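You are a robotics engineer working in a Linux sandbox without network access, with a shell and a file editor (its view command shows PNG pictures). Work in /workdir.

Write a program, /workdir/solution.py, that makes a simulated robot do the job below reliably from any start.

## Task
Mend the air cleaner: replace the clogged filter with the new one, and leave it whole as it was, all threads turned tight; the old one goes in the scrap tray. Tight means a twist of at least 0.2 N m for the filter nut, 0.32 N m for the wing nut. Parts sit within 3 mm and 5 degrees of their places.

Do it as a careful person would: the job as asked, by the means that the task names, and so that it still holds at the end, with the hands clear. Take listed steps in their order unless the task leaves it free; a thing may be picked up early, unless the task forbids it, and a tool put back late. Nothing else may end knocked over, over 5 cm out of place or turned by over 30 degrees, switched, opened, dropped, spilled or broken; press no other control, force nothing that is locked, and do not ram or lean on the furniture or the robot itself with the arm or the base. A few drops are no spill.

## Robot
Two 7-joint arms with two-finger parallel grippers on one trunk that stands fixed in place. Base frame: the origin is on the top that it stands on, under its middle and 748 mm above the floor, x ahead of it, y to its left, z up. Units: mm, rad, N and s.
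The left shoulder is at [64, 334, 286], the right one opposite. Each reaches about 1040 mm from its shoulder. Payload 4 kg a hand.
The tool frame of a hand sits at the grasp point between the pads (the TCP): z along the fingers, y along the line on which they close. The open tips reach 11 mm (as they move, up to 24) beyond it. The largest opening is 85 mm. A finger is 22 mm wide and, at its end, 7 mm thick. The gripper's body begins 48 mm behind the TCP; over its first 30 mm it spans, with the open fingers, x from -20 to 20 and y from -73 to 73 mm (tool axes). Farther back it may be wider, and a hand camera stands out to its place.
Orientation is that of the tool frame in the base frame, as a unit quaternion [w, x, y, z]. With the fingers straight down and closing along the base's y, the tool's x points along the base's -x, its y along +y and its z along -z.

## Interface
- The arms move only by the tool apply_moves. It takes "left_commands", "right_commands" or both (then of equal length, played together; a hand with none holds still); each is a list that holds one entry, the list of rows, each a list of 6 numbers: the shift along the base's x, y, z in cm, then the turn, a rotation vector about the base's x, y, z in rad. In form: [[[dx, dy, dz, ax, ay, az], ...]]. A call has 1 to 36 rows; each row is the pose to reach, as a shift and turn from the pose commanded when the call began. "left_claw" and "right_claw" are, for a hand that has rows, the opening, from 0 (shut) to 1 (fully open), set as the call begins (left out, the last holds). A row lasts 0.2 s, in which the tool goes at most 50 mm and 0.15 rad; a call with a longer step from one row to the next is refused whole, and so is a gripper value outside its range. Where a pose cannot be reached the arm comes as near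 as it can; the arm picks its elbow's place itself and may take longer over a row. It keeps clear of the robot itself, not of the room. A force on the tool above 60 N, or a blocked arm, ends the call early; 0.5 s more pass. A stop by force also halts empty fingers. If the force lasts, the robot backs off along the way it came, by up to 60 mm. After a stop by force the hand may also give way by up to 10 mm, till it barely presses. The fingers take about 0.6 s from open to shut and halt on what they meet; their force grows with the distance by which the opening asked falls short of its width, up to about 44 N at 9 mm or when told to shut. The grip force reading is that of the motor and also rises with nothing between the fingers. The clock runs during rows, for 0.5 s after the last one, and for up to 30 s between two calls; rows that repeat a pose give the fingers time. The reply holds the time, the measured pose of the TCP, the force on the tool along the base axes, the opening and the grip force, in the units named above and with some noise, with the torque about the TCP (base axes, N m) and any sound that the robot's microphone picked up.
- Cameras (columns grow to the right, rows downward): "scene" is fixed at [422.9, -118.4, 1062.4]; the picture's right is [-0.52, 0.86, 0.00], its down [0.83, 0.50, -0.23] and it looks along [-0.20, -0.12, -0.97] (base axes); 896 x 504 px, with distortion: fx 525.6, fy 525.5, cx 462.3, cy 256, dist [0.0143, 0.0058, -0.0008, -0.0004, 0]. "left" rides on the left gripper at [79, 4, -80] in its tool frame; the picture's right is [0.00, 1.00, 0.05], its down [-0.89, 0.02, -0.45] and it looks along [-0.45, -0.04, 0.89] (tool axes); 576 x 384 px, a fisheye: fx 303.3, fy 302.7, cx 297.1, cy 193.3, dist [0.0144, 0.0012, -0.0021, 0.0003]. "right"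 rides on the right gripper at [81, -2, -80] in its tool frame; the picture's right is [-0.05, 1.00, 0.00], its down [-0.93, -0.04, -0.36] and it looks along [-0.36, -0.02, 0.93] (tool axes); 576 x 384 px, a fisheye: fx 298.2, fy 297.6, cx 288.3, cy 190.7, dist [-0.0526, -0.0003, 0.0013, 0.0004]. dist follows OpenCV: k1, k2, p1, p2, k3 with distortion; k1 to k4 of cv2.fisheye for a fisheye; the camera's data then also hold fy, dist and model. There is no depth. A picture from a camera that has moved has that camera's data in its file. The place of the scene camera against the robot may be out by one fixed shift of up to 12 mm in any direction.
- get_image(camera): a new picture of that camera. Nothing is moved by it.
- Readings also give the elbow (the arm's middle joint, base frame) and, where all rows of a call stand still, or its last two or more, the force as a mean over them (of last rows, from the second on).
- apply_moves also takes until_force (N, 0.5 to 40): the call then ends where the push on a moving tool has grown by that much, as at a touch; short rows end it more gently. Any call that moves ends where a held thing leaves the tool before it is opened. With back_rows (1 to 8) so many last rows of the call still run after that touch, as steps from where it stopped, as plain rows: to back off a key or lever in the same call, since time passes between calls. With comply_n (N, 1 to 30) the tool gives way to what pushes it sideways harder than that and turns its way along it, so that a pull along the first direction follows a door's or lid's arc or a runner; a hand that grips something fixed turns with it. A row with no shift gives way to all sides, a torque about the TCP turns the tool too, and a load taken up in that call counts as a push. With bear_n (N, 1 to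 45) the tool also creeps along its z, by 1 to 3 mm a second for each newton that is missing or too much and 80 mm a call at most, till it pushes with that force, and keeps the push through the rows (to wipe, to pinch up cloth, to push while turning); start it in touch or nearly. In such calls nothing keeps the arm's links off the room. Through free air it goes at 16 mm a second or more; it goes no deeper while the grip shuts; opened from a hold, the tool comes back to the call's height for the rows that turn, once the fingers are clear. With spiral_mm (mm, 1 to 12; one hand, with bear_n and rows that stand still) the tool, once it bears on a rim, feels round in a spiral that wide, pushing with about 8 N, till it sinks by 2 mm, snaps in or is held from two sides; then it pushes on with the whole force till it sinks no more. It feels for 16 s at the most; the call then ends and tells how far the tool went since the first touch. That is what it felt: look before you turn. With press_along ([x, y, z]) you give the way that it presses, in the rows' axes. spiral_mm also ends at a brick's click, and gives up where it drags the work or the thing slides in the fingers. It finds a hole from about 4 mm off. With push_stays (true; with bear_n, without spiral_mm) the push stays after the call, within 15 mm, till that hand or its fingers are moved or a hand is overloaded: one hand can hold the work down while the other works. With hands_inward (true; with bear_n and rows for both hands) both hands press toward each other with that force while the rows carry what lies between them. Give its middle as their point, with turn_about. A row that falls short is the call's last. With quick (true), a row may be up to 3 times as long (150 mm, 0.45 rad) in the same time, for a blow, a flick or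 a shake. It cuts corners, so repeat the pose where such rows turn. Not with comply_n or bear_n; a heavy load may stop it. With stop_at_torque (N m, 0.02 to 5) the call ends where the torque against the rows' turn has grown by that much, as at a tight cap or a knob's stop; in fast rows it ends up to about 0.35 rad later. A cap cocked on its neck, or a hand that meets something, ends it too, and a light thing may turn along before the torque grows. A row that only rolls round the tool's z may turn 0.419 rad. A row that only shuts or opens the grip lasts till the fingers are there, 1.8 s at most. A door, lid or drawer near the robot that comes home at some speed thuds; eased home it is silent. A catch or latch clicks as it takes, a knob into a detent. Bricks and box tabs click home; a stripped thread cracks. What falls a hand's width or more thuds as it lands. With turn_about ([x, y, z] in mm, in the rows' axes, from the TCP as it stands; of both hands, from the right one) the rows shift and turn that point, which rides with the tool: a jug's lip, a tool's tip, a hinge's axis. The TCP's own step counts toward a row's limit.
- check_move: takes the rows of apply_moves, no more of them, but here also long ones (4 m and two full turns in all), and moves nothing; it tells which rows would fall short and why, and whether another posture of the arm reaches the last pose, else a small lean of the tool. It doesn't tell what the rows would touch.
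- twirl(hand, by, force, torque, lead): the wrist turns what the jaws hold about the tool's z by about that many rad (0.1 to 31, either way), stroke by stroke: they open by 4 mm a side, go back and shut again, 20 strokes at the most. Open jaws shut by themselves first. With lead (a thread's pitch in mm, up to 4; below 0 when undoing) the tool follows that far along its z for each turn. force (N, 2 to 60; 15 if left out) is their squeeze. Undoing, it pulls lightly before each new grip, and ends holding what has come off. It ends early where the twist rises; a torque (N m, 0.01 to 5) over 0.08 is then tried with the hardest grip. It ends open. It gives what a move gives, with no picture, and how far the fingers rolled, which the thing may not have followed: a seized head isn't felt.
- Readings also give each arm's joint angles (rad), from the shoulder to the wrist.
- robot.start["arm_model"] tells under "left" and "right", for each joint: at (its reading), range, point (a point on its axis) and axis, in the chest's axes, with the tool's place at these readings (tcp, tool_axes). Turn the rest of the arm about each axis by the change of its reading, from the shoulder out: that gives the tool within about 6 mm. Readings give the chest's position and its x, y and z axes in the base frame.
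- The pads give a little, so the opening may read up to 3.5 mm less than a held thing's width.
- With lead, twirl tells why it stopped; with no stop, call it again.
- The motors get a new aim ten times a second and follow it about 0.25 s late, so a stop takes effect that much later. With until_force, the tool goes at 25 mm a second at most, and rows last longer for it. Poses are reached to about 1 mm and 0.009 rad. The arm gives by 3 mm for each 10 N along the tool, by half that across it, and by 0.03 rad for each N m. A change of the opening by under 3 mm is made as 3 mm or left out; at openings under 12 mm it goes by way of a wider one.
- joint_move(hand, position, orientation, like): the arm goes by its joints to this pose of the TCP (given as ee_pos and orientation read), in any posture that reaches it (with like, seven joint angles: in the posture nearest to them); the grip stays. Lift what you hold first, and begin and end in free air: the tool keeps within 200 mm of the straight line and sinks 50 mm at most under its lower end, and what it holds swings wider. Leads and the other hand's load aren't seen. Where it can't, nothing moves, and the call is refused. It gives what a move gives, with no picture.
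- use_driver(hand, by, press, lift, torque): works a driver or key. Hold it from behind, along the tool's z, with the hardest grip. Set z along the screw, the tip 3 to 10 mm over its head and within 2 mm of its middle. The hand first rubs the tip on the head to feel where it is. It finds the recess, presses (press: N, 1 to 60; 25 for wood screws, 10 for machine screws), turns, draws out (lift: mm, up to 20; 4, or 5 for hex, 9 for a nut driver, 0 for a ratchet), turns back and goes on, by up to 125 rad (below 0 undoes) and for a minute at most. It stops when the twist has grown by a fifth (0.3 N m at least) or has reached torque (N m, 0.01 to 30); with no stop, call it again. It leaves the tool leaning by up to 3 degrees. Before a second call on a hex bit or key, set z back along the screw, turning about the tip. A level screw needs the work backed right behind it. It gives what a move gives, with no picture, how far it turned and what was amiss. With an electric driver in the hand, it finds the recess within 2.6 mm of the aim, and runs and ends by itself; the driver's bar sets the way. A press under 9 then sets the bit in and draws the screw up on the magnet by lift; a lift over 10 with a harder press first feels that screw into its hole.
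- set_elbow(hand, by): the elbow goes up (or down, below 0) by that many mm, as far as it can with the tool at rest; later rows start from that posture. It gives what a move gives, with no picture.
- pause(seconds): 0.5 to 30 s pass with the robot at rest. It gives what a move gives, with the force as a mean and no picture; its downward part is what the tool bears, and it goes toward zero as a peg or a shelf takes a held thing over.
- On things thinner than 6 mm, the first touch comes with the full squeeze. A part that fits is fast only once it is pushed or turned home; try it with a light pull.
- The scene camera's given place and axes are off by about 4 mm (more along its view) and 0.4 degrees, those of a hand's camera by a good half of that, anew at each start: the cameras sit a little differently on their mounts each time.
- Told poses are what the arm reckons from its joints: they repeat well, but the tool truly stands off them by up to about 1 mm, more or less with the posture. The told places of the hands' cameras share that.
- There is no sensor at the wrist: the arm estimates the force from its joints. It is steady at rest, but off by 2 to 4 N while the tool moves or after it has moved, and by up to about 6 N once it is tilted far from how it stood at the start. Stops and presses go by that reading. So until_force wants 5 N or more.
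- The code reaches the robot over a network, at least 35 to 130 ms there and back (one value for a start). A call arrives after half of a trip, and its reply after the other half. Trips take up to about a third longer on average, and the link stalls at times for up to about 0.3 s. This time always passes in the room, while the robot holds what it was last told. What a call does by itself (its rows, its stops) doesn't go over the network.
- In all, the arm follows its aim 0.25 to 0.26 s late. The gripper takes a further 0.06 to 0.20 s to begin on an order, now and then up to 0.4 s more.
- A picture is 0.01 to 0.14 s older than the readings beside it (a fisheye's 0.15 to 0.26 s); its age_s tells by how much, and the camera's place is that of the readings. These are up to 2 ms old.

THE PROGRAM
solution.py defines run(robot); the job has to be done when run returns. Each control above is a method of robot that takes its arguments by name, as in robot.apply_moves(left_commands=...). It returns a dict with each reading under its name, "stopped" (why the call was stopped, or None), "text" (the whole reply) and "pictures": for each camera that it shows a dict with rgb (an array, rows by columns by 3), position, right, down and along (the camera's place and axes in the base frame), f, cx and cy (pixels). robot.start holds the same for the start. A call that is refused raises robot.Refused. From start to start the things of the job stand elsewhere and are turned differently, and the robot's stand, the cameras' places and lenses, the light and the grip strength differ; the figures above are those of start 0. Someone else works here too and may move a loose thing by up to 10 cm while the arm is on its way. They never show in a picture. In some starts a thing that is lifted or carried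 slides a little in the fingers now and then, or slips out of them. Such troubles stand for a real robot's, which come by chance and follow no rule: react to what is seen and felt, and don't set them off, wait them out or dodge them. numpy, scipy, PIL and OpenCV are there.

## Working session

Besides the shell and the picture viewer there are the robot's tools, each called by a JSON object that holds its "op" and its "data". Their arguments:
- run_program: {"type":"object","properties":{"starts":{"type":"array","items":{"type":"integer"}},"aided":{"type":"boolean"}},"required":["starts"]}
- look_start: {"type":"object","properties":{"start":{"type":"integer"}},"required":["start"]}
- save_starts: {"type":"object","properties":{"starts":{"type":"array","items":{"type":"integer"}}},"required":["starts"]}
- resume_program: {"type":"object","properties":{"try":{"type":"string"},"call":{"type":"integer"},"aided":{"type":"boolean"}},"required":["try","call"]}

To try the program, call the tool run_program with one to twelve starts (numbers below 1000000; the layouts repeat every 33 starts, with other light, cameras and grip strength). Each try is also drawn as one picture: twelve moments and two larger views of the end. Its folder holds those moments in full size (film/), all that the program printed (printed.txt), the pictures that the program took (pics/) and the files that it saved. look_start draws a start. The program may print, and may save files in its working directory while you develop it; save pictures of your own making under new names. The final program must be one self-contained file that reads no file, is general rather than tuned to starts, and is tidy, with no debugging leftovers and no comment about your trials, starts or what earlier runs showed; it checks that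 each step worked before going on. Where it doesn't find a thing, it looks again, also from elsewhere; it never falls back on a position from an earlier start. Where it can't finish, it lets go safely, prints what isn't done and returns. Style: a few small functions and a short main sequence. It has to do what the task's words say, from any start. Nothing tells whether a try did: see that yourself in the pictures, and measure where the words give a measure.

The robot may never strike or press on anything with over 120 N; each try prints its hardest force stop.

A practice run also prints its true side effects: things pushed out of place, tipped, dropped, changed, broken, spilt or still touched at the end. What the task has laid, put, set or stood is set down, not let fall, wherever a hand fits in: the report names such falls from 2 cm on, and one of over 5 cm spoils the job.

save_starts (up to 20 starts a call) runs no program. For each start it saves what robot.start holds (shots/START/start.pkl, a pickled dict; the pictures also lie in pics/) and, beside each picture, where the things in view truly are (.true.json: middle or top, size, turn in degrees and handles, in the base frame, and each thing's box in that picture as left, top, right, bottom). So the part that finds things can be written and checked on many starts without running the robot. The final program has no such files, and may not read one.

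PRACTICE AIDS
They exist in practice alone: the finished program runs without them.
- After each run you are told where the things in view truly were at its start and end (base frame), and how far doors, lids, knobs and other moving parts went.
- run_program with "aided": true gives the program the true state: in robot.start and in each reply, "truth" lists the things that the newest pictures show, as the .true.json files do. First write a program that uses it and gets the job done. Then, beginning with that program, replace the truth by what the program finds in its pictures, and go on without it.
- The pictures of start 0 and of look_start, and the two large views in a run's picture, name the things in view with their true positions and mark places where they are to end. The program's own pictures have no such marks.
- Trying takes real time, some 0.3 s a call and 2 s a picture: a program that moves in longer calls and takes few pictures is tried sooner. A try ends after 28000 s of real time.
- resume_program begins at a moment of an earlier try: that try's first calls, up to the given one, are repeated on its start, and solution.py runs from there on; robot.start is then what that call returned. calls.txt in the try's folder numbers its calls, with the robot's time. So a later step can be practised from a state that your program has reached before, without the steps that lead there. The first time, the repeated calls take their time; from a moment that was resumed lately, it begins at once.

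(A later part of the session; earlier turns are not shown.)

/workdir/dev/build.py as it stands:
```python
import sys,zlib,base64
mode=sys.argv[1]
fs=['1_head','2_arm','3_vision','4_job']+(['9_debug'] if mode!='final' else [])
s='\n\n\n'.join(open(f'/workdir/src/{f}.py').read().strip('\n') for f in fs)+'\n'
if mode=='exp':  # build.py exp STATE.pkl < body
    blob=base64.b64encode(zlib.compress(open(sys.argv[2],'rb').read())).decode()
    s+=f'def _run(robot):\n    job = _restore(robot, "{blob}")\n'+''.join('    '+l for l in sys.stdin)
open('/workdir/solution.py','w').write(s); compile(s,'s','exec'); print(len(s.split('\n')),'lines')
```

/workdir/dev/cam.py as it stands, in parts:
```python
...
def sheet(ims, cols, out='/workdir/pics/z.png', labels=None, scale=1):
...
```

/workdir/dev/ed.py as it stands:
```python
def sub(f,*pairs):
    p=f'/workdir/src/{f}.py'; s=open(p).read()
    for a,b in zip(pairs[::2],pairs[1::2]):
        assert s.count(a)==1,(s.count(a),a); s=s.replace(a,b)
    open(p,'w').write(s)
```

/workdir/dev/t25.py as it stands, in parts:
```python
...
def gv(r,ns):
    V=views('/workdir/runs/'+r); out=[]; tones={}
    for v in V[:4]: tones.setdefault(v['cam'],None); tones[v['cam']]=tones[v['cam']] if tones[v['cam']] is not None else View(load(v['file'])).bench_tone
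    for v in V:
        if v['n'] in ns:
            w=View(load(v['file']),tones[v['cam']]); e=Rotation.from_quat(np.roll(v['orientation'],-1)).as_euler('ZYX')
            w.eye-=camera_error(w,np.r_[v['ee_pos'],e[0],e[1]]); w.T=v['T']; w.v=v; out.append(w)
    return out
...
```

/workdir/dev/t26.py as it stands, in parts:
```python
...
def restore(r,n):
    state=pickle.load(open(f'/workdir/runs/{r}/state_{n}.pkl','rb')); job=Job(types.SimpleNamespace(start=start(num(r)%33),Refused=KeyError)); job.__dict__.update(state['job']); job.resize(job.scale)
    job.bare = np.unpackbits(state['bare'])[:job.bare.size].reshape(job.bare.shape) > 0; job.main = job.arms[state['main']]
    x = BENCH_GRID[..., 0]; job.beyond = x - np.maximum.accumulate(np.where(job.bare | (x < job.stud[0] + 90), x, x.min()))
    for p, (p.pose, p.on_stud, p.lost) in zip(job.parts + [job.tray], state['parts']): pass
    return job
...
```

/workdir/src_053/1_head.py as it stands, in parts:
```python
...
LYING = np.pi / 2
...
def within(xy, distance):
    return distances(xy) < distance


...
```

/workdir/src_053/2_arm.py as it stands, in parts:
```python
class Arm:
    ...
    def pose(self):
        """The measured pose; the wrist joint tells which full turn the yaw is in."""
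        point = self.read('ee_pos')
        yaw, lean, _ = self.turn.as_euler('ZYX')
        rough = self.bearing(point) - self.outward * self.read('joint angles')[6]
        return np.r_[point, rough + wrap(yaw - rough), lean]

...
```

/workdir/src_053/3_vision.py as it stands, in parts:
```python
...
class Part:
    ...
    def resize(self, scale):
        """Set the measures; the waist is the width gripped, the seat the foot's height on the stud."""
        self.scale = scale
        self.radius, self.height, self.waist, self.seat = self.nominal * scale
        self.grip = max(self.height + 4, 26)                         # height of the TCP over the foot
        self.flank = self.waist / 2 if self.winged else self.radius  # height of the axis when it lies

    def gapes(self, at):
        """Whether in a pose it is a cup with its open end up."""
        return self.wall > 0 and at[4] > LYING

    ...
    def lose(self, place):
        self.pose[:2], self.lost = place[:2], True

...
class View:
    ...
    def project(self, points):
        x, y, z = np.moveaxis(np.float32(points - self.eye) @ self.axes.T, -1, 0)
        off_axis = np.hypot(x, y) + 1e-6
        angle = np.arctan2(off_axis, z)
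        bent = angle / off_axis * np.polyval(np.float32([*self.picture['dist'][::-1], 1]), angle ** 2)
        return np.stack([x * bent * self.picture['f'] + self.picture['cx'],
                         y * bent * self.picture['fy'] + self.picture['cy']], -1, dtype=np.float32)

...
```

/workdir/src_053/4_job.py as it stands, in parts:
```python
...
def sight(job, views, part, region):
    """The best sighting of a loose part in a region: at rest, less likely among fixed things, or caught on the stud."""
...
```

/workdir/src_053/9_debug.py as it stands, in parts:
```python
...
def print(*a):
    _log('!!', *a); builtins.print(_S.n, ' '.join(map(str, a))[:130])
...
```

{"op": "run_program", "data": {"starts": [423,424,425,426,427,428,429,430,431,432,433,434]}}

```text
start 423: the program ran to its end; ended at 961 s after 476 calls; force stops 0; side effects: none; picture: runs/054_start423/film.png
truly, at the start (base frame, mm): new filter middle [185.0, 484.0, 29.0], turned -9.0 degrees; filter cover middle [72.0, 172.0, 92.0], turned -89.0 degrees; wing nut middle [72.0, 172.0, 148.0], turned -60.0 degrees; cleaner scrap top [12.0, -152.0, 3.0], turned -73.0 degrees; leaflet middle [333.0, 177.0, 130.0], turned -92.0 degrees
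truly, at the end (base frame, mm): new filter middle [72.0, 172.0, 75.0], turned 166.0 degrees; filter cover middle [73.0, 172.0, 92.0], turned -89.0 degrees; filter nut middle [72.0, 172.0, 112.0], turned -51.0 degrees; wing nut middle [72.0, 172.0, 147.0], turned -44.0 degrees; clogged filter middle [14.0, -150.0, 32.0], turned -98.0 degrees
END cpu 34

start 424: the program ran to its end; ended at 874 s after 455 calls; force stops 0; side effects: none; picture: runs/054_start424/film.png
truly, at the start (base frame, mm): new filter middle [261.0, -413.0, 22.0], turned 136.0 degrees; filter cover middle [186.0, -226.0, 84.0], turned 83.0 degrees; wing nut middle [186.0, -226.0, 140.0], turned -166.0 degrees; cleaner scrap top [221.0, 76.0, -3.0], turned 127.0 degrees
truly, at the end (base frame, mm): filter cover middle [186.0, -226.0, 84.0], turned 79.0 degrees; wing nut middle [186.0, -226.0, 139.0], turned 90.0 degrees; clogged filter middle [219.0, 77.0, 25.0], turned 25.0 degrees; cleaner scrap top [221.0, 76.0, -3.0], turned 127.0 degrees
233 put_on: the new filter slipped out of the hand
END cpu 33

start 425: the program ran to its end; ended at 844 s after 444 calls; force stops 0; side effects: none; picture: runs/054_start425/film.png
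truly, at the start (base frame, mm): new filter middle [244.0, 318.0, 24.0], turned -145.0 degrees; filter cover middle [138.0, 44.0, 92.0], turned -91.0 degrees; wing nut middle [138.0, 44.0, 154.0], turned 179.0 degrees; cleaner scrap top [200.0, -271.0, -4.0], turned -82.0 degrees; leaflet middle [467.0, 67.0, 124.0], turned -93.0 degrees; scrap tray middle [200.0, -271.0, 10.0], turned -82.0 degrees
truly, at the end (base frame, mm): new filter middle [137.0, 43.0, 74.0], turned 140.0 degrees; filter cover middle [138.0, 45.0, 92.0], turned -92.0 degrees; filter nut middle [138.0, 44.0, 114.0], turned -19.0 degrees; wing nut middle [138.0, 44.0, 152.0], turned 34.0 degrees; clogged filter middle [194.0, -272.0, 28.0], turned -69.0 degrees
END cpu 32

start 426: the program ran to its end; ended at 921 s after 483 calls; force stops 0; side effects: none; picture: runs/054_start426/film.png
truly, at the start (base frame, mm): new filter middle [80.0, 150.0, 21.0], turned 84.0 degrees; filter cover middle [155.0, -66.0, 84.0], turned -85.0 degrees; wing nut middle [155.0, -66.0, 140.0], turned -85.0 degrees; cleaner scrap top [239.0, -375.0, -5.0], turned -132.0 degrees; leaflet middle [470.0, -79.0, 134.0], turned -101.0 degrees; scrap tray middle [239.0, -375.0, 9.0], turned -132.0 degrees
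truly, at the end (base frame, mm): filter cover middle [155.0, -66.0, 84.0], turned -86.0 degrees; wing nut middle [155.0, -66.0, 140.0], turned 5.0 degrees; clogged filter middle [237.0, -375.0, 25.0], turned -81.0 degrees; cleaner scrap top [239.0, -375.0, -5.0], turned -132.0 degrees
END cpu 35

start 427: the program ran to its end; ended at 866 s after 443 calls; force stops 0; side effects: none; picture: runs/054_start427/film.png
truly, at the start (base frame, mm): new filter middle [257.0, 183.0, 25.0], turned 119.0 degrees; filter cover middle [126.0, 166.0, 96.0], turned -95.0 degrees; wing nut middle [126.0, 166.0, 159.0], turned 79.0 degrees; cleaner scrap top [165.0, -73.0, -3.0], turned -81.0 degrees; leaflet middle [467.0, 256.0, 124.0], turned -84.0 degrees; scrap tray middle [165.0, -73.0, 10.0], turned -81.0 degrees
truly, at the end (base frame, mm): new filter middle [126.0, 166.0, 77.0], turned 49.0 degrees; filter cover middle [125.0, 167.0, 96.0], turned -96.0 degrees; filter nut middle [126.0, 166.0, 118.0], turned -9.0 degrees; wing nut middle [126.0, 166.0, 157.0], turned 16.0 degrees; clogged filter middle [164.0, -74.0, 29.0], turned -61.0 degrees
END cpu 32

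start 428: the program ran to its end; ended at 1031 s after 498 calls; force stops 0; side effects: none; picture: runs/054_start428/film.png
truly, at the start (base frame, mm): new filter middle [223.0, 270.0, 31.0], turned 148.0 degrees; filter cover middle [120.0, 77.0, 100.0], turned -83.0 degrees; wing nut middle [120.0, 77.0, 161.0], turned -83.0 degrees; cleaner scrap top [167.0, -173.0, 3.0], turned -95.0 degrees; leaflet middle [448.0, 10.0, 131.0], turned -96.0 degrees
truly, at the end (base frame, mm): new filter middle [121.0, 77.0, 82.0], turned 73.0 degrees; filter cover middle [119.0, 77.0, 100.0], turned -114.0 degrees; filter nut middle [120.0, 77.0, 123.0], turned 46.0 degrees; wing nut middle [120.0, 77.0, 161.0], turned -42.0 degrees; clogged filter middle [162.0, -175.0, 35.0], turned -59.0 degrees; cleaner scrap top [167.0, -173.0, 3.0], turned -95.0 degrees
END cpu 34

start 429: the program ran to its end; ended at 3696 s after 1733 calls; force stops 0; side effects: none; picture: runs/054_start429/film.png
truly, at the start (base frame, mm): new filter middle [157.0, -571.0, 23.0], turned 0.0 degrees; filter cover middle [83.0, -187.0, 90.0], turned 83.0 degrees; wing nut middle [83.0, -187.0, 151.0], turned -115.0 degrees; cleaner scrap top [175.0, 66.0, -4.0], turned 66.0 degrees
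truly, at the end (base frame, mm): filter cover middle [82.0, -187.0, 90.0], turned 179.0 degrees; wing nut middle [184.0, -165.0, 15.0], turned 103.0 degrees; clogged filter middle [175.0, 65.0, 27.0], turned 37.0 degrees; cleaner scrap top [175.0, 66.0, -4.0], turned 66.0 degrees
408 put_on: the filter cover slipped out of the hand
454 put_on: the wing nut slipped out of the hand
659 put_on: the wing nut was not seen on the stud
670 put_on: the wing nut was not seen on the stud
681 put_on: the wing nut was not seen on the stud
780 put_on: something is in the way to the wing nut
786 put_on: something is in the way to the wing nut
789 put_on: something is in the way to the wing nut
1192 put_on: the wing nut was not found
1384 put_on: the wing nut was not found
1506 put_on: the left arm has no way to where it has to go
1609 put_on: the wing nut was not found
1731 put_on: the left arm has no way to where it has to go
1733 Not done: put on the wing nut
END cpu 1552

start 430: the program ran to its end; ended at 813 s after 429 calls; force stops 0; side effects: none; picture: runs/054_start430/film.png
truly, at the start (base frame, mm): new filter middle [97.0, 201.0, 23.0], turned -169.0 degrees; filter cover middle [137.0, -159.0, 84.0], turned -90.0 degrees; wing nut middle [137.0, -159.0, 138.0], turned -163.0 degrees; cleaner scrap top [304.0, -396.0, -1.0], turned -90.0 degrees; leaflet middle [476.0, -55.0, 135.0], turned -81.0 degrees; scrap tray middle [304.0, -396.0, 11.0], turned -90.0 degrees
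truly, at the end (base frame, mm): filter cover middle [138.0, -159.0, 84.0], turned -90.0 degrees; wing nut middle [137.0, -159.0, 137.0], turned 2.0 degrees; clogged filter middle [303.0, -394.0, 27.0], turned 146.0 degrees; cleaner scrap top [304.0, -396.0, -1.0], turned -90.0 degrees
END cpu 30

start 431: the program ran to its end; ended at 874 s after 442 calls; force stops 0; side effects: none; picture: runs/054_start431/film.png
truly, at the start (base frame, mm): new filter middle [289.0, 252.0, 27.0], turned -98.0 degrees; filter cover middle [151.0, -49.0, 89.0], turned -95.0 degrees; wing nut middle [151.0, -49.0, 145.0], turned -162.0 degrees; cleaner scrap top [205.0, -298.0, 2.0], turned -77.0 degrees; leaflet middle [465.0, -35.0, 137.0], turned -82.0 degrees; scrap tray middle [205.0, -298.0, 15.0], turned -77.0 degrees
truly, at the end (base frame, mm): filter cover middle [152.0, -50.0, 89.0], turned -95.0 degrees; wing nut middle [151.0, -49.0, 143.0], turned -14.0 degrees; clogged filter middle [203.0, -299.0, 31.0], turned -177.0 degrees; cleaner scrap top [204.0, -298.0, 2.0], turned -77.0 degrees
265 put_on: the filter nut slipped out of the hand
END cpu 31

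start 432: the program ran to its end; ended at 902 s after 451 calls; force stops 0; side effects: none; picture: runs/054_start432/film.png
truly, at the start (base frame, mm): new filter middle [91.0, 215.0, 25.0], turned 140.0 degrees; filter cover middle [113.0, 84.0, 95.0], turned -86.0 degrees; wing nut middle [113.0, 84.0, 156.0], turned -86.0 degrees; cleaner scrap top [199.0, -166.0, -4.0], turned -77.0 degrees; leaflet middle [429.0, 115.0, 131.0], turned -88.0 degrees; scrap tray middle [199.0, -166.0, 9.0], turned -77.0 degrees
truly, at the end (base frame, mm): new filter middle [113.0, 84.0, 76.0], turned 8.0 degrees; filter cover middle [112.0, 84.0, 95.0], turned -86.0 degrees; filter nut middle [113.0, 84.0, 117.0], turned 39.0 degrees; wing nut middle [113.0, 84.0, 156.0], turned -77.0 degrees; clogged filter middle [199.0, -169.0, 28.0], turned -44.0 degrees
END cpu 33

start 433: the program ran to its end; ended at 1002 s after 498 calls; force stops 0; side effects: none; picture: runs/054_start433/film.png
truly, at the start (base frame, mm): new filter middle [248.0, 140.0, 27.0], turned -179.0 degrees; filter cover middle [133.0, 164.0, 90.0], turned -88.0 degrees; wing nut middle [133.0, 164.0, 145.0], turned -86.0 degrees; cleaner scrap top [107.0, -168.0, 3.0], turned -89.0 degrees; leaflet middle [469.0, 123.0, 123.0], turned -76.0 degrees
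truly, at the end (base frame, mm): new filter middle [133.0, 164.0, 73.0], turned 135.0 degrees; filter cover middle [133.0, 165.0, 90.0], turned -88.0 degrees; filter nut middle [133.0, 164.0, 110.0], turned 49.0 degrees; wing nut middle [133.0, 164.0, 144.0], turned -84.0 degrees; clogged filter middle [105.0, -167.0, 32.0], turned -50.0 degrees; cleaner scrap top [107.0, -168.0, 3.0], turned -89.0 degrees
249 scrap: the clogged filter slipped out of the hand
END cpu 43

start 434: the program ran to its end; ended at 917 s after 490 calls; force stops 0; side effects: none; picture: runs/054_start434/film.png
truly, at the start (base frame, mm): new filter middle [252.0, 529.0, 29.0], turned -31.0 degrees; filter cover middle [141.0, 217.0, 94.0], turned -90.0 degrees; wing nut middle [141.0, 217.0, 151.0], turned -90.0 degrees; cleaner scrap top [179.0, -128.0, 3.0], turned -104.0 degrees; leaflet middle [397.0, 247.0, 141.0], turned -88.0 degrees; scrap tray middle [179.0, -128.0, 16.0], turned -104.0 degrees
truly, at the end (base frame, mm): new filter middle [141.0, 217.0, 77.0], turned 87.0 degrees; filter cover middle [142.0, 218.0, 94.0], turned -90.0 degrees; filter nut middle [141.0, 217.0, 115.0], turned -52.0 degrees; wing nut middle [141.0, 217.0, 151.0], turned 6.0 degrees; clogged filter middle [176.0, -130.0, 33.0], turned -39.0 degrees; cleaner scrap top [179.0, -128.0, 3.0], turned -104.0 degrees
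END cpu 32
```

```bash
cd /workdir; grep '^==' runs/054_start429/log.txt | tail -3;  awk '$1>=440 && $1<=700' runs/054_start429/log.txt | grep -v ' check ' | grep -v 'overlook/travel' | cut -c1-170 | head -110
```

```text
== 393 put_on filter cover bench=-7.5 scale=1.033 stud=82.6 -187.4 -0.85 1.95
== 442 put_on wing nut bench=-7.5 scale=1.033 stud=82.6 -187.4 -0.85 1.95
== 1731 withdraw bench=-7.5 scale=1.033 stud=82.6 -187.4 -0.85 1.95
440 822 l put_on/feel_top p=83.4 -187.1 178.4 y=-0.00 F=-1 -0 -1 Tz=-0.05 w=14.4
441 824 l put_on/feel_top/touch p=83.1 -187.9 163.0 y=-0.00 F=0 0 0 Tz=-0.09 w=14.4 TOUCH
442 826 l put_on/feel_top p=82.3 -187.5 192.8 y=0.00 F=-1 -1 1 Tz=-0.06 w=14.4
444 830 l pick/approach/travel p=211.5 -223.9 145.4 y=-1.46 F=-1 1 3 Tz=0.05 w=84.8 q=1.0 0.9 -0.7 1.2 0.5 1.2 -0.2
445 834 l pick/approach/touch p=211.0 -224.4 62.3 y=-1.46 F=-1 -0 2 Tz=0.01 w=84.8
446 835 l approach/look_closely/look p=211.1 -224.4 62.5 y=-1.46 F=-1 -0 2 Tz=0.02 w=84.8
447 FIT wing nut x1 0.55/0.78 at 211 -224 3 yaw=188 tilt=0 1s 
447 FIT wing nut x1 0.00/0.00 at 211 -224 3 yaw=6 tilt=0 0s 
448 837 l put_on/pick/align p=211.1 -224.4 62.5 y=-1.46 F=-1 -0 2 Tz=0.02 w=56.0
449 838 l put_on/pick/align p=210.9 -224.4 62.4 y=-1.44 F=-1 0 2 Tz=0.02 w=56.0
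450 840 l put_on/pick/touch p=211.4 -224.3 18.9 y=-1.44 F=-2 -0 0 Tz=-0.10 w=56.0
451 842 l put_on/pick/grasp p=211.2 -224.2 18.7 y=-1.44 F=-2 -0 0 Tz=-0.11 w=18.2
453 848 l put_on/lower_onto_stud/travel p=169.5 -197.0 185.7 y=-0.39 F=-2 -2 0 Tz=-0.12 w=0.0 q=1.1 0.7 -0.4 1.3 0.3 1.2 -1.2 heard: thud stopped in row 24 (left hand): t
454 849 l put_on/lower_onto_stud/travel p=169.3 -197.0 185.6 y=-0.39 F=-2 -3 0 Tz=-0.15 w=56.0 q=1.1 0.7 -0.4 1.3 0.3 1.2 -1.2
457 852 l look_round/overlook/look p=209.4 -242.3 248.7 y=0.00 F=-2 0 1 Tz=-0.13 w=84.8
461 854 l look_round/overlook/look p=209.0 -152.1 249.1 y=0.00 F=-0 -1 1 Tz=-0.07 w=84.8
462 FIT wing nut x2 0.35/0.45 at 181 -166 2 yaw=105 tilt=90 8s 
462 FIT wing nut x2 0.00/0.00 at 170 -197 3 yaw=188 tilt=0 0s 
465 864 l look_round/overlook/look p=185.2 -256.7 248.9 y=0.00 F=1 -1 -1 Tz=0.01 w=85.1
469 867 l look_round/overlook/look p=199.5 -235.2 249.1 y=0.00 F=-3 -2 0 Tz=-0.07 w=85.1
470 FIT wing nut x2 0.36/0.45 at 182 -164 2 yaw=282 tilt=90 7s 
470 FIT wing nut x2 0.00/0.00 at 170 -197 3 yaw=188 tilt=0 0s 
472 882 l overlook/park/travel p=200.8 699.1 400.5 y=1.20 F=-3 0 -0 Tz=-0.01 w=85.1 q=-0.5 0.3 1.0 1.4 -0.2 1.6 0.3
475 887 r look_round/overlook/look p=379.1 -324.3 307.1 y=-0.00 F=1 -2 -0 Tz=0.03 w=85.1
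479 889 r look_round/overlook/look p=362.0 -227.6 264.6 y=-0.00 F=1 -2 -2 Tz=0.04 w=85.1
480 FIT wing nut x2 0.36/0.59 at 173 -165 2 yaw=79 tilt=90 6s 
480 FIT wing nut x2 0.00/0.00 at 170 -197 3 yaw=188 tilt=0 0s 
483 899 r look_round/overlook/look p=201.0 -42.5 248.9 y=-0.00 F=3 -2 1 Tz=0.12 w=85.1
487 902 r look_round/overlook/look p=200.0 45.2 248.4 y=-0.00 F=1 -3 1 Tz=0.01 w=85.1
488 FIT wing nut x2 0.29/0.35 at 169 -155 2 yaw=154 tilt=90 10s 
488 FIT wing nut x2 0.09/0.09 at 84 -188 148 yaw=282 tilt=3 1s 
491 917 r look_round/overlook/look p=339.7 -44.7 262.7 y=-0.00 F=-0 -0 1 Tz=0.12 w=85.1
495 919 r look_round/overlook/look p=339.4 45.6 248.5 y=-0.00 F=1 -0 0 Tz=0.08 w=85.1
496 FIT wing nut x2 0.42/0.59 at 174 -173 2 yaw=122 tilt=90 7s 
496 FIT wing nut x2 0.34/0.34 at 84 -189 157 yaw=267 tilt=48 1s 
499 935 r look_round/overlook/look p=205.1 -614.2 248.5 y=0.00 F=-0 2 1 Tz=-0.06 w=85.1
503 937 r look_round/overlook/look p=252.8 -584.8 248.6 y=-0.00 F=-0 -1 2 Tz=0.11 w=85.1
504 FIT wing nut x2 0.14/0.27 at 111 -385 3 yaw=170 tilt=180 4s 
504 FIT wing nut x2 0.00/0.00 at 170 -197 3 yaw=188 tilt=0 0s 
507 944 r look_round/overlook/look p=339.4 -604.3 289.4 y=0.00 F=-1 0 0 Tz=-0.05 w=85.1
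511 947 r look_round/overlook/look p=339.4 -514.7 270.4 y=0.00 F=1 -2 -1 Tz=-0.09 w=85.1
512 FIT wing nut x2 0.28/0.16 at 103 -394 2 yaw=63 tilt=90 2s 
512 FIT wing nut x2 0.00/0.00 at 170 -197 3 yaw=188 tilt=0 0s 
515 956 r look_round/overlook/look p=199.4 235.0 248.3 y=0.00 F=0 0 -0 Tz=0.08 w=85.1
519 958 r look_round/overlook/look p=185.3 256.7 249.0 y=0.00 F=1 0 -1 Tz=0.15 w=85.1
520 FIT wing nut x2 0.37/0.22 at 207 45 6 yaw=335 tilt=90 9s 
520 FIT wing nut x2 0.00/0.00 at 170 -197 3 yaw=188 tilt=0 0s 
523 970 r look_round/overlook/look p=326.1 208.1 248.7 y=0.00 F=0 0 0 Tz=-0.07 w=85.1
526 978 r overlook/park/travel p=199.3 -698.9 400.0 y=-1.21 F=2 0 0 Tz=0.04 w=85.1 q=-0.5 0.3 1.0 1.4 -0.2 1.6 0.2
529 985 l look_round/overlook/look p=380.0 324.7 264.5 y=-0.00 F=-2 -2 -2 Tz=-0.09 w=85.1
530 FIT wing nut x2 0.40/0.23 at 143 90 6 yaw=117 tilt=90 5s 
530 FIT wing nut x2 0.00/0.00 at 170 -197 3 yaw=188 tilt=0 0s 
533 996 l look_round/overlook/look p=252.9 585.5 264.8 y=-0.00 F=0 -0 -0 Tz=0.06 w=85.1
537 998 l look_round/overlook/look p=204.9 615.0 253.7 y=-0.00 F=-0 -3 -2 Tz=-0.08 w=85.1
538 FIT wing nut x2 0.00/0.00 at 170 -197 3 yaw=188 tilt=0 11s 
538 FIT wing nut x2 0.00/0.00 at 170 -197 3 yaw=188 tilt=0 0s 
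541 1014 l look_round/overlook/look p=339.6 514.4 337.3 y=-0.00 F=-1 -0 -1 Tz=0.07 w=85.1
545 1017 l look_round/overlook/look p=339.5 605.3 337.6 y=-0.00 F=-1 -1 -1 Tz=-0.10 w=84.8
546 FIT wing nut x2 0.27/0.08 at 93 390 2 yaw=126 tilt=90 5s 
546 FIT wing nut x2 0.00/0.00 at 170 -197 3 yaw=188 tilt=0 0s 
548 1025 l approach/park/travel p=199.3 699.8 400.7 y=1.20 F=-2 -0 -0 Tz=-0.14 w=84.8 q=-0.4 0.3 1.1 1.4 -0.3 1.6 0.3
550 1034 r pick/approach/travel p=244.8 -425.6 229.8 y=1.37 l=0.60 F=1 -2 -0 Tz=-0.20 w=85.1 q=0.0 0.0 -0.3 2.3 0.6 1.2 0.7
551 1038 r pick/approach/travel p=173.4 -154.9 182.4 y=1.38 l=0.60 F=1 -1 0 Tz=-0.14 w=85.1 q=0.7 0.5 -0.6 2.0 0.3 1.4 -0.1
552 1044 r pick/approach/touch p=174.5 -155.5 61.9 y=1.38 l=0.60 F=1 -0 1 Tz=0.03 w=85.1
553 1045 r approach/look_closely/look p=174.5 -155.6 62.0 y=1.38 l=0.60 F=1 -0 1 Tz=0.03 w=85.1
554 FIT wing nut x1 0.37/0.42 at 180 -172 3 yaw=172 tilt=0 1s 
554 FIT wing nut x1 0.00/0.00 at 173 -165 2 yaw=79 tilt=90 0s 
557 1053 r look_round/overlook/look p=335.1 -166.7 263.9 y=-0.00 F=-0 -0 0 Tz=0.03 w=85.1
560 1058 r overlook/park/travel p=200.3 -699.2 399.5 y=-1.20 F=1 -0 -0 Tz=0.03 w=85.1 q=-0.7 0.2 0.7 1.4 -0.1 1.6 0.1
563 1066 l look_round/overlook/look p=209.4 -151.8 249.7 y=0.00 F=-0 0 1 Tz=0.03 w=84.8
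564 FIT wing nut x2 0.26/0.26 at 95 -199 150 yaw=20 tilt=0 19s 
564 FIT wing nut x2 0.33/0.33 at 79 -183 146 yaw=180 tilt=30 1s 
567 1088 l look_round/overlook/look p=185.6 -256.3 249.1 y=0.00 F=-0 -1 -0 Tz=0.00 w=85.1
571 1090 l look_round/overlook/look p=199.8 -235.4 249.3 y=0.00 F=-0 -1 1 Tz=-0.17 w=85.1
572 FIT wing nut x2 0.35/0.33 at 255 -445 2 yaw=181 tilt=90 18s 
572 FIT wing nut x2 0.39/0.39 at 87 -183 153 yaw=164 tilt=40 1s 
574 1116 l overlook/park/travel p=199.6 700.7 400.3 y=1.20 F=-2 -1 0 Tz=-0.10 w=85.1 q=-0.4 0.3 1.2 1.4 -0.3 1.7 0.3
577 1121 r look_round/overlook/look p=379.7 -324.7 307.2 y=-0.00 F=0 1 -0 Tz=0.00 w=85.1
581 1123 r look_round/overlook/look p=362.5 -227.9 263.8 y=-0.00 F=2 -1 -1 Tz=0.02 w=85.1
582 FIT wing nut x2 0.36/0.25 at 202 -4 2 yaw=218 tilt=90 11s 
582 FIT wing nut x2 0.34/0.34 at 80 -191 165 yaw=148 tilt=27 1s 
585 1139 r look_round/overlook/look p=201.0 -42.4 248.6 y=-0.00 F=2 -2 0 Tz=-0.03 w=85.1
589 1141 r look_round/overlook/look p=200.0 45.0 248.9 y=-0.00 F=1 -1 -1 Tz=0.08 w=85.1
590 FIT wing nut x2 0.40/0.38 at 270 -308 2 yaw=180 tilt=90 22s 
590 FIT wing nut x2 0.22/0.22 at 84 -191 147 yaw=238 tilt=30 1s 
593 1168 r look_round/overlook/look p=339.4 -43.9 262.5 y=-0.00 F=-0 1 -1 Tz=-0.10 w=85.1
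597 1172 r look_round/overlook/look p=339.4 45.5 249.4 y=-0.00 F=2 0 -1 Tz=0.11 w=85.1
598 FIT wing nut x2 0.24/0.23 at 289 -162 2 yaw=169 tilt=90 16s 
598 FIT wing nut x2 0.37/0.37 at 85 -192 152 yaw=268 tilt=49 1s 
601 1196 r look_round/overlook/look p=204.6 -615.3 248.7 y=-0.00 F=-1 2 2 Tz=-0.04 w=85.1
605 1198 r look_round/overlook/look p=252.8 -585.2 248.6 y=-0.00 F=-1 -2 0 Tz=0.02 w=85.1
606 FIT wing nut x2 0.25/0.23 at 131 -268 3 yaw=159 tilt=180 9s 
606 FIT wing nut x2 0.00/0.00 at 173 -165 2 yaw=79 tilt=90 0s 
609 1210 r look_round/overlook/look p=339.3 -604.9 289.7 y=-0.00 F=-0 0 -0 Tz=-0.01 w=85.1
613 1212 r look_round/overlook/look p=338.9 -514.6 270.9 y=-0.00 F=0 -0 -0 Tz=-0.01 w=85.1
614 FIT wing nut x2 0.28/0.16 at 103 -395 2 yaw=63 tilt=90 5s 
614 FIT wing nut x2 0.00/0.00 at 173 -165 2 yaw=79 tilt=90 0s 
617 1224 r look_round/overlook/look p=199.6 235.1 248.3 y=0.00 F=1 -2 0 Tz=0.11 w=85.1
621 1226 r look_round/overlook/look p=185.1 257.1 248.7 y=-0.00 F=0 -2 -0 Tz=-0.10 w=85.1
622 FIT wing nut x2 0.39/0.30 at 196 -19 2 yaw=167 tilt=90 15s 
622 FIT wing nut x2 0.00/0.00 at 173 -165 2 yaw=79 tilt=90 0s 
625 1244 r look_round/overlook/look p=326.1 207.8 249.0 y=0.00 F=-0 -0 2 Tz=0.12 w=85.1
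628 1251 r overlook/park/travel p=200.1 -699.2 399.4 y=-1.20 F=2 -0 0 Tz=0.01 w=85.1 q=-0.7 0.2 0.7 1.4 -0.1 1.6 0.2
631 1258 l look_round/overlook/look p=379.9 324.0 264.5 y=0.00 F=-0 -1 0 Tz=-0.15 w=85.1
632 FIT wing nut x2 0.37/0.24 at 133 35 6 yaw=299 tilt=90 12s 
632 FIT wing nut x2 0.00/0.00 at 173 -165 2 yaw=79 tilt=90 0s 
635 1275 l look_round/overlook/look p=253.0 585.0 264.3 y=0.00 F=1 -2 0 Tz=-0.06 w=85.1
639 1277 l look_round/overlook/look p=204.9 615.3 253.4 y=0.00 F=-1 -0 -0 Tz=-0.11 w=84.8
640 FIT wing nut x2 0.10/0.01 at 335 276 3 yaw=150 tilt=0 14s 
640 FIT wing nut x2 0.00/0.00 at 173 -165 2 yaw=79 tilt=90 0s 
```

View /workdir/runs/054_start429/film.png

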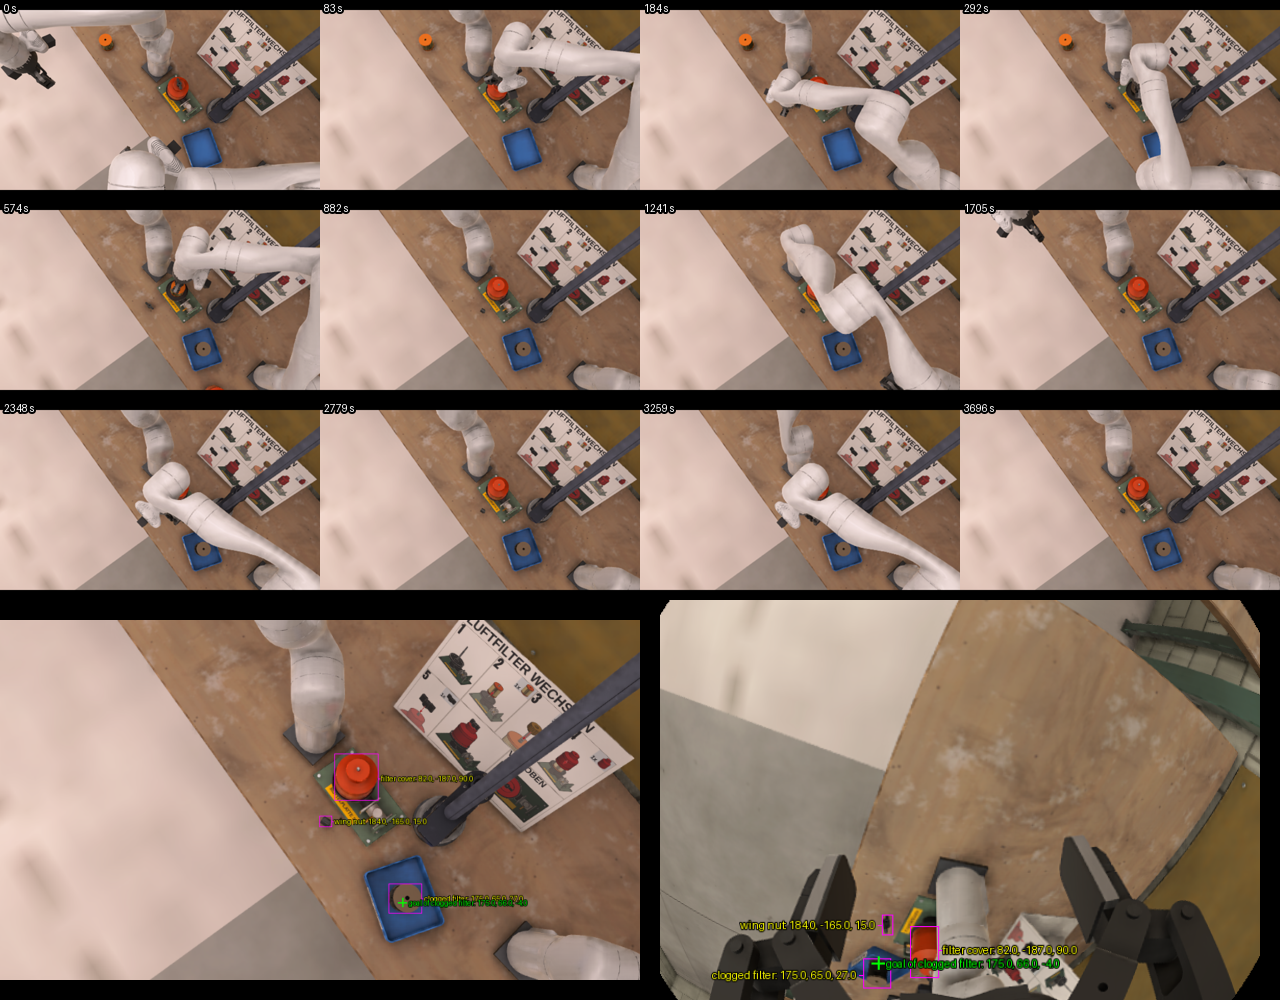

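```bash
cd /workdir; ls runs/054_start429/pics | sed -n 1,4p; ls runs/054_start429/pics | grep -E '^0?(458|462|480|554)'; cat dev/t25.py dev/t26.py
```

```text
000_left.json
000_left.png
000_right.json
000_right.png
from t3 import *
def gv(r,ns):
    V=views('/workdir/runs/'+r); out=[]; tones={}
    for v in V[:4]: tones.setdefault(v['cam'],None); tones[v['cam']]=tones[v['cam']] if tones[v['cam']] is not None else View(load(v['file'])).bench_tone
    for v in V:
        if v['n'] in ns:
            w=View(load(v['file']),tones[v['cam']]); e=Rotation.from_quat(np.roll(v['orientation'],-1)).as_euler('ZYX')
            w.eye-=camera_error(w,np.r_[v['ee_pos'],e[0],e[1]]); w.T=v['T']; w.v=v; out.append(w)
    return out
if __name__=='__main__':
    job=mk(9); ims=[]
    print([(v['n'],v['cam']) for v in views('/workdir/runs/033_start306') if 250<v['n']<320])
    for w in gv('033_start306',(38,259,263,269,273,313)):
        m=w.coloured(job.wing_nut); im=w.picture['rgb'].copy(); print(w.v['n'],w.bench_tone)
        ims+=[im,np.where(m[...,None]>0,[0,255,0],im//2)]
    sheet(ims,4)
from t25 import *
def restore(r,n):
    state=pickle.load(open(f'/workdir/runs/{r}/state_{n}.pkl','rb')); job=Job(types.SimpleNamespace(start=start(num(r)%33),Refused=KeyError)); job.__dict__.update(state['job']); job.resize(job.scale)
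    job.bare = np.unpackbits(state['bare'])[:job.bare.size].reshape(job.bare.shape) > 0; job.main = job.arms[state['main']]
    x = BENCH_GRID[..., 0]; job.beyond = x - np.maximum.accumulate(np.where(job.bare | (x < job.stud[0] + 90), x, x.min()))
    for p, (p.pose, p.on_stud, p.lost) in zip(job.parts + [job.tray], state['parts']): pass
    return job
if __name__=='__main__':
    job=restore('033_start297',201); print(job.relay,job.tray.pose,job.main.side,[a.foot for a in job.arms])
    S=3; px=lambda xy:tuple(((np.array(xy)[:2]-BENCH_GRID[0,0])/5*S)[::-1].astype(int).tolist())
    im=cv2.resize(np.dstack([job.bare*90]*3).astype(np.uint8),None,fx=S,fy=S,interpolation=0)
    for x,y,r,t in job.standing(None): cv2.circle(im,px((x,y)),int(r/5*S),(255,255,255),1)
    ob=job.obstacles(job.old)
    for xy in free_places(job,job.old,False):
        at=np.r_[xy,job.bench+job.old.height/2,0,0,0]
        m=[max([h.merit for h in holds(job,job.old,at,[(a,0,0)],ob)],default=-99)>0 for a in job.arms]
        cv2.circle(im,px(xy),2,(255*int(m[0]),255*int(m[1]),60),-1)
    cv2.circle(im,px(job.relay),6,(0,255,255),2)
    floor=job.bench+4; h=best_hold(job,job.old,np.r_[job.tray.pose[:2],floor+job.old.height/2,0,0,0],(job.main,0)); print(h.merit,h.arm.side,h.pose)
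    for a in job.arms: print(a.side,[(l,round(max([h.merit for h in holds(job,job.old,np.r_[job.tray.pose[:2],floor+job.old.height/2,0,0,0],[(a,l,l)],ob)],default=-999))) for l in LEANS])
    W=gv('033_start297',(14,20,22,205,209))
    sheet([im[::-1,::-1]]+[w.picture['rgb'] for w in W][:3],2)
```

```bash
cd /workdir/dev; cat > t46.py <<'E'
from t26 import *
job=restore('054_start429',442)
ims=[]
for w in gv('054_start429',(458,462,480,496,554,447)):
    p=w.project(np.array([184,-165,15.]) if w.v['n']!=447 else np.array([211,-224,3.])).astype(int); im=np.pad(w.picture['rgb'],((80,80),(80,80),(0,0)))
    r=70 if w.v['n'] in (554,447) else 35
    ims.append(cv2.resize(im[p[1]+80-r:p[1]+80+r,p[0]+80-r:p[0]+80+r],(420,420),interpolation=cv2.INTER_CUBIC))
sheet(ims,3)
E
python t46.py
```

```text
(no output)
```

View /workdir/pics/z.png

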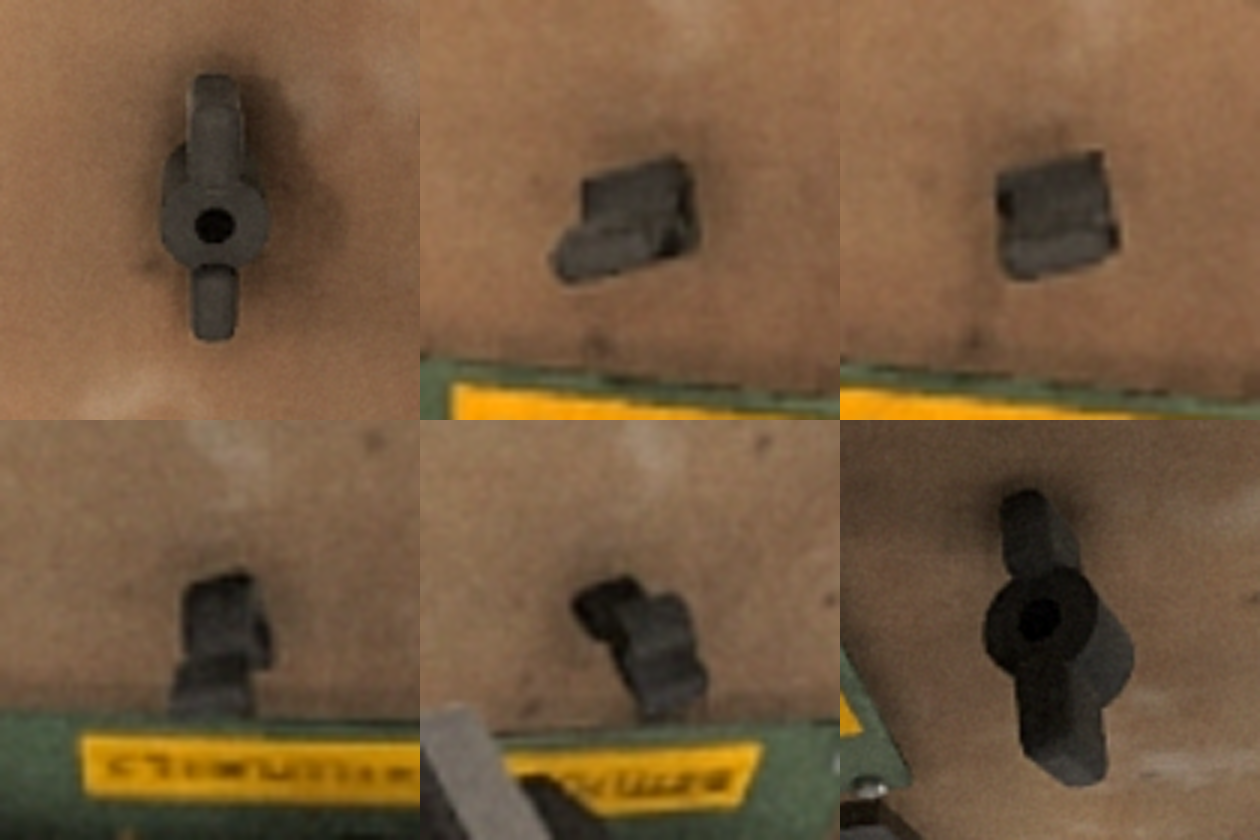

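```bash
cd /workdir; awk '($1>=640 && $1+0>0) || /^!!/' runs/054_start429/log.txt | grep -E '^!!|x1 0\.[1-9]|TOUCH|x2 0\.[0-9]+/0\.[4-9]' | cut -c1-150 | head -70; cat dev/stress.py
```

```text
!! put_on: the filter cover slipped out of the hand
!! put_on: the wing nut slipped out of the hand
659 FIT wing nut x1 0.20/0.20 at 88 -187 150 yaw=165 tilt=0 0s 
!! put_on: the wing nut was not seen on the stud
670 FIT wing nut x1 0.22/0.22 at 89 -187 150 yaw=167 tilt=0 0s 
!! put_on: the wing nut was not seen on the stud
681 FIT wing nut x1 0.21/0.21 at 88 -187 150 yaw=166 tilt=0 0s 
!! put_on: the wing nut was not seen on the stud
723 FIT wing nut x2 0.41/0.40 at 177 -171 2 yaw=127 tilt=90 7s 
780 1514 r pick/approach/touch p=172.1 -161.9 117.5 y=2.21 l=0.60 F=2 -1 0 Tz=0.10 w=85.1 TOUCH
!! put_on: something is in the way to the wing nut
786 1539 l pick/approach/touch p=175.4 -168.5 84.3 y=-0.93 l=-0.20 F=2 -1 1 Tz=-0.06 w=85.1 TOUCH
!! put_on: something is in the way to the wing nut
789 1548 l pick/approach/touch p=177.9 -171.7 75.5 y=-0.93 F=-0 -3 -0 Tz=-0.06 w=85.1 TOUCH
!! put_on: something is in the way to the wing nut
794 FIT wing nut x1 0.36/0.45 at 161 -135 2 yaw=209 tilt=90 1s 
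!! put_on: the wing nut was not found
1290 FIT wing nut x1 0.15/0.21 at 271 -308 3 yaw=-7 tilt=180 1s 
!! put_on: the wing nut was not found
!! put_on: the left arm has no way to where it has to go
!! put_on: the wing nut was not found
!! put_on: the left arm has no way to where it has to go
!! Not done: put on the wing nut
# stress.py MODE STRENGTH : vision regression on recorded views with added cast / blur / gain
import os; os.environ['OMP_NUM_THREADS']=os.environ['OPENBLAS_NUM_THREADS']='1'
from t26 import *
from multiprocessing import Pool
cv2.setNumThreads(1)
MODE,K=sys.argv[1],float(sys.argv[2])
class Cam:
    def __init__(s,seed):
        r=np.random.default_rng(seed); s.gain=np.exp(K*(r.uniform(-.06,.06,3)+r.uniform(-.15,.15))); s.blur=K*r.uniform(0,.7); s.tone=None; s.err=[]
    def view(s,v):
        p=load(v['file']); rgb=np.float32(p['rgb'])*s.gain
        if s.blur>.2: rgb=cv2.GaussianBlur(rgb,(0,0),s.blur)
        p['rgb']=np.uint8(np.clip(rgb,0,255)); w=View(p,s.tone)
        if s.tone is None: s.tone=w.bench_tone
        R=Rotation.from_quat(np.roll(v['orientation'],-1)); e=R.as_euler('ZYX')
        if len(s.err)<4: s.err.append(R.inv().apply(camera_error(w,np.r_[v['ee_pos'],e[0],e[1]])))
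        w.eye-=R.apply(np.median(s.err,0)); w.v=v; return w
def one(d):
    if not os.path.exists(d+'/views.jsonl'): return []
    V=views(d); T=truth(num(d)%33); C={c:Cam([num(d),k]) for k,c in enumerate(('left','right'))}; get=lambda v:C[v['cam']].view(v)
    W=[get(v) for v in V[:4]]; job=Job(types.SimpleNamespace(start=start(num(d)%33),Refused=KeyError)); out=[]; name=d[-12:]
    bench=T['new filter']['foot_top_z'][0]; stud=np.array(T['filter cover']['centre'][:2]); scale=T['filter cover']['size'][2]/94
    L=[l for l in open(d+'/log.txt') if l.startswith('==')]
    if MODE=='tray':
        n0=next((int(l.split()[1]) for l in L if ' scrap ' in l),1e9); n1=next((int(l.split()[1]) for l in L if 'put_on new' in l),0)
        O=[v for v in V if 'overlook' in v['where']]
        for k,ws in enumerate((W,[get(v) for v in O if v['n']>n0][:2] if len(O)<40 else [get(v) for v in [v for v in O if v['n']>n0][:2]],[get(v) for v in [v for v in O if v['n']<=n1][-2:]])):
            if not ws: continue
            ok=find_tray(ws,job.tray,bench if k else 0); t=ws[0].v['T'].get('cleaner scrap',T['cleaner scrap'])
            out.append((f'tray{k}',name,norm(job.tray.pose[:2]-t['top'][:2]) if ok else 999,1))
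    if MODE=='survey':
        ok=recognise(job,W); map_bench(job,W)
        out+=[('stud',name,norm(job.stud-stud) if ok else 999,job.scale/scale),('new',name,norm(job.new.pose[:2]-T['new filter']['centre'][:2])+100*job.new.pose[4],job.bare[BENCH_MIDDLE].mean())]
        pickle.dump(dict(bare=job.bare,stud=job.stud,new=job.new.pose,tray=job.tray.pose),open(f'maps/{K}_{name}.pkl','wb'))
    if MODE=='stud':
        job.bench=float(re.search(r'bench=(\S+)',L[-1])[1]); job.stud=stud+[5,-4]; job.stroke=(-1,2); ws=[get(v) for v in [v for v in V if 'survey' not in v['where']][:2]]
        if len(ws)<2: return out
        size_by(job, ws, job.wing_nut, np.arange(0.86, 1.15, 0.02), within(job.stud, 25)); s0=job.scale
        try:
            job.stud,_=find_wing_nut(job,ws); job.resize(float(re.search(r'scale=(\S+)',L[-1])[1])); job.stud,_=find_wing_nut(job,ws); e=norm(job.stud-stud)
        except Trouble: e=999
        out+=[('stud',name,e,min(fit_on_seat(job,[w],job.wing_nut,within(job.stud,12)).score for w in ws)),('size',name,abs(s0/scale-1)*100,1)]
    if MODE in('close','far'):
        ns=sorted(int(f.split('_')[-1][:-4]) for f in glob.glob(d+'/state_*.pkl')); cnt={}
        for i,v in enumerate(V):
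            if not v['T'] or ('closely' if MODE=='close' else 'overlook') not in v['where']: continue
            job=restore(name,max(n for n in ns if n<v['n'])); P={q.name:q for q in job.parts}
            for q in job.parts:
                if os.environ.get('ANY'): q.colours.reverse()
            for q in job.parts:
                if q.name in v['T']: q.pose[:3]=v['T'][q.name]['centre']; q.on_stud=norm(q.pose[:2]-stud)<10
            if MODE=='close':
                p=P[v['part']]; t=v['T'].get(p.name); cnt[p.name]=cnt.get(p.name,0)+1
                if not t or os.environ.get('ONLY','') not in p.name or norm(np.array(t['centre'][:2])-v['ee_pos'][:2])>60 or (cnt[p.name]>2 and not t['tilt']): continue
                s=sight(job,[get(v)],p,within(p.pose,30+p.radius))
                out.append((p.name,f"{name}:{v['n']}",norm(s.pose[:2]-t['centre'][:2])+100*(abs(np.degrees(s.pose[4])-t['tilt'])>30),s.score))
            else:
                cnt[0]=cnt.get(0,0)+1
                if cnt[0]%2 or cnt[0]>4: continue
                ws=[get(V[i-1]),get(v)]; xy=(np.array(V[i-1]['ee_pos'])+v['ee_pos'])/2
                for p in (job.wing_nut,job.nut):
                    t=v['T'].get(p.name)
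                    if not t or p.on_stud or norm(p.pose[:2]-xy[:2])>260 or p.name not in V[i-1]['T']: continue
                    s=sight(job,ws,p,within(xy,320)); out.append((p.name,f"{name}:{v['n']}",norm(s.pose[:2]-t['centre'][:2]),s.merit))
    return out
with Pool(2) as P: R=sum(P.map(one,runs(sys.argv[3] if sys.argv[3:] else '024,026,029,030,031,032,033' if MODE=='close' and 0 else '024,026,030,031,032,033'),1),[])
for k in sorted({r[0] for r in R}):
    X=[r for r in R if r[0]==k]; print(MODE,K,k,len(X),'err',np.percentile([x[2] for x in X],[50,90,100]),'val',np.percentile([x[3] for x in X],[0,5,50]),[(x[1],round(float(x[2]),1),round(float(x[3]),2)) for x in sorted(X,key=lambda x:-x[2])[:3]])
```

```bash
cd /workdir/dev; python - <<'E'
from ed import sub
sub('3_vision',
'''        """The width gripped in a pose: a cup that gapes is taken by its wall, a fallen wing nut across its wings."""
        return self.wall if self.gapes(at) else 2 * self.radius if self.winged and at[4] else self.waist
''','''        """The width gripped in a pose: a cup that gapes is taken by its wall, a fallen wing nut across level wings."""
        if self.gapes(at):
            return self.wall
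        return 2 * self.radius if self.winged and at[4] and at[5] < LYING else self.waist
''',
'''        """Upright, upside down and on its side: for each, the rows (height of the middle, yaw, tilt, roll)."""''',
'''        """Upright, upside down, on its side, on a wing: for each, rows of (height of the middle, yaw, tilt, roll)."""''',
'''        rolls = (-0.27, 0.27) if self.winged else (0,)
        return ends + [[(self.flank, yaw, LYING, roll) for yaw in yaws for roll in rolls]]
''','''        sides = [(self.flank, (-0.27, 0.27)), (self.radius, (LYING,))] if self.winged else [(self.flank, (0,))]
        return ends + [[(z, yaw, LYING, roll) for yaw in yaws for roll in rolls] for z, rolls in sides]
''')
E
python build.py final; cat > t47.py <<'E'
from t26 import *
job=restore('054_start429',442); p=job.wing_nut; p.lose([170,-197]); p.missed=[(170,-197)]
W={w.v['n']:w for w in gv('054_start429',(458,462,466,470,476,480,484,488,492,496,554,794))}
for ns in ((458,462),(466,470),(476,480),(484,488),(492,496),(554,),(794,)):
    s=sight(job,[W[n] for n in ns],p,within([200,-200],320) if ns[1:] else within([173,-165],52)); print(ns,round(s.merit,2),round(s.score,2),s.pose.round(2))
E
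python t47.py; ONLY=wing python stress.py close 1 024,026,030,031,032,033,053 2>&1 | tail -3
```

```text
1208 lines
(458, 462) 0.58 0.49 [ 184.25 -164.75   15.06    1.83    1.57    1.57]
(466, 470) 0.57 0.49 [ 183.75 -166.45   15.06    3.44    1.57    1.57]
(476, 480) 0.6 0.36 [ 172.3  -165.      1.62    1.38    1.57   -0.27]
(484, 488) 0.51 0.43 [ 183.   -167.6    15.06    1.75    1.57    1.57]
(492, 496) 0.58 0.42 [ 173.45 -173.15    1.62    2.14    1.57   -0.27]
(554,) 0.61 0.64 [ 184.35 -166.85   15.06    1.78    1.57    1.57]
(794,) 0.59 0.47 [ 184.25 -165.25   15.06    1.77    1.57    1.57]
close 1.0 wing nut 89 err [0.85 1.32 2.1 ] val [0.48 0.52 0.6 ] [('026_start170:112', 2.1, 0.62), ('026_start170:379', 1.9, 0.57), ('026_start176:433', 1.8, 0.65)]
```

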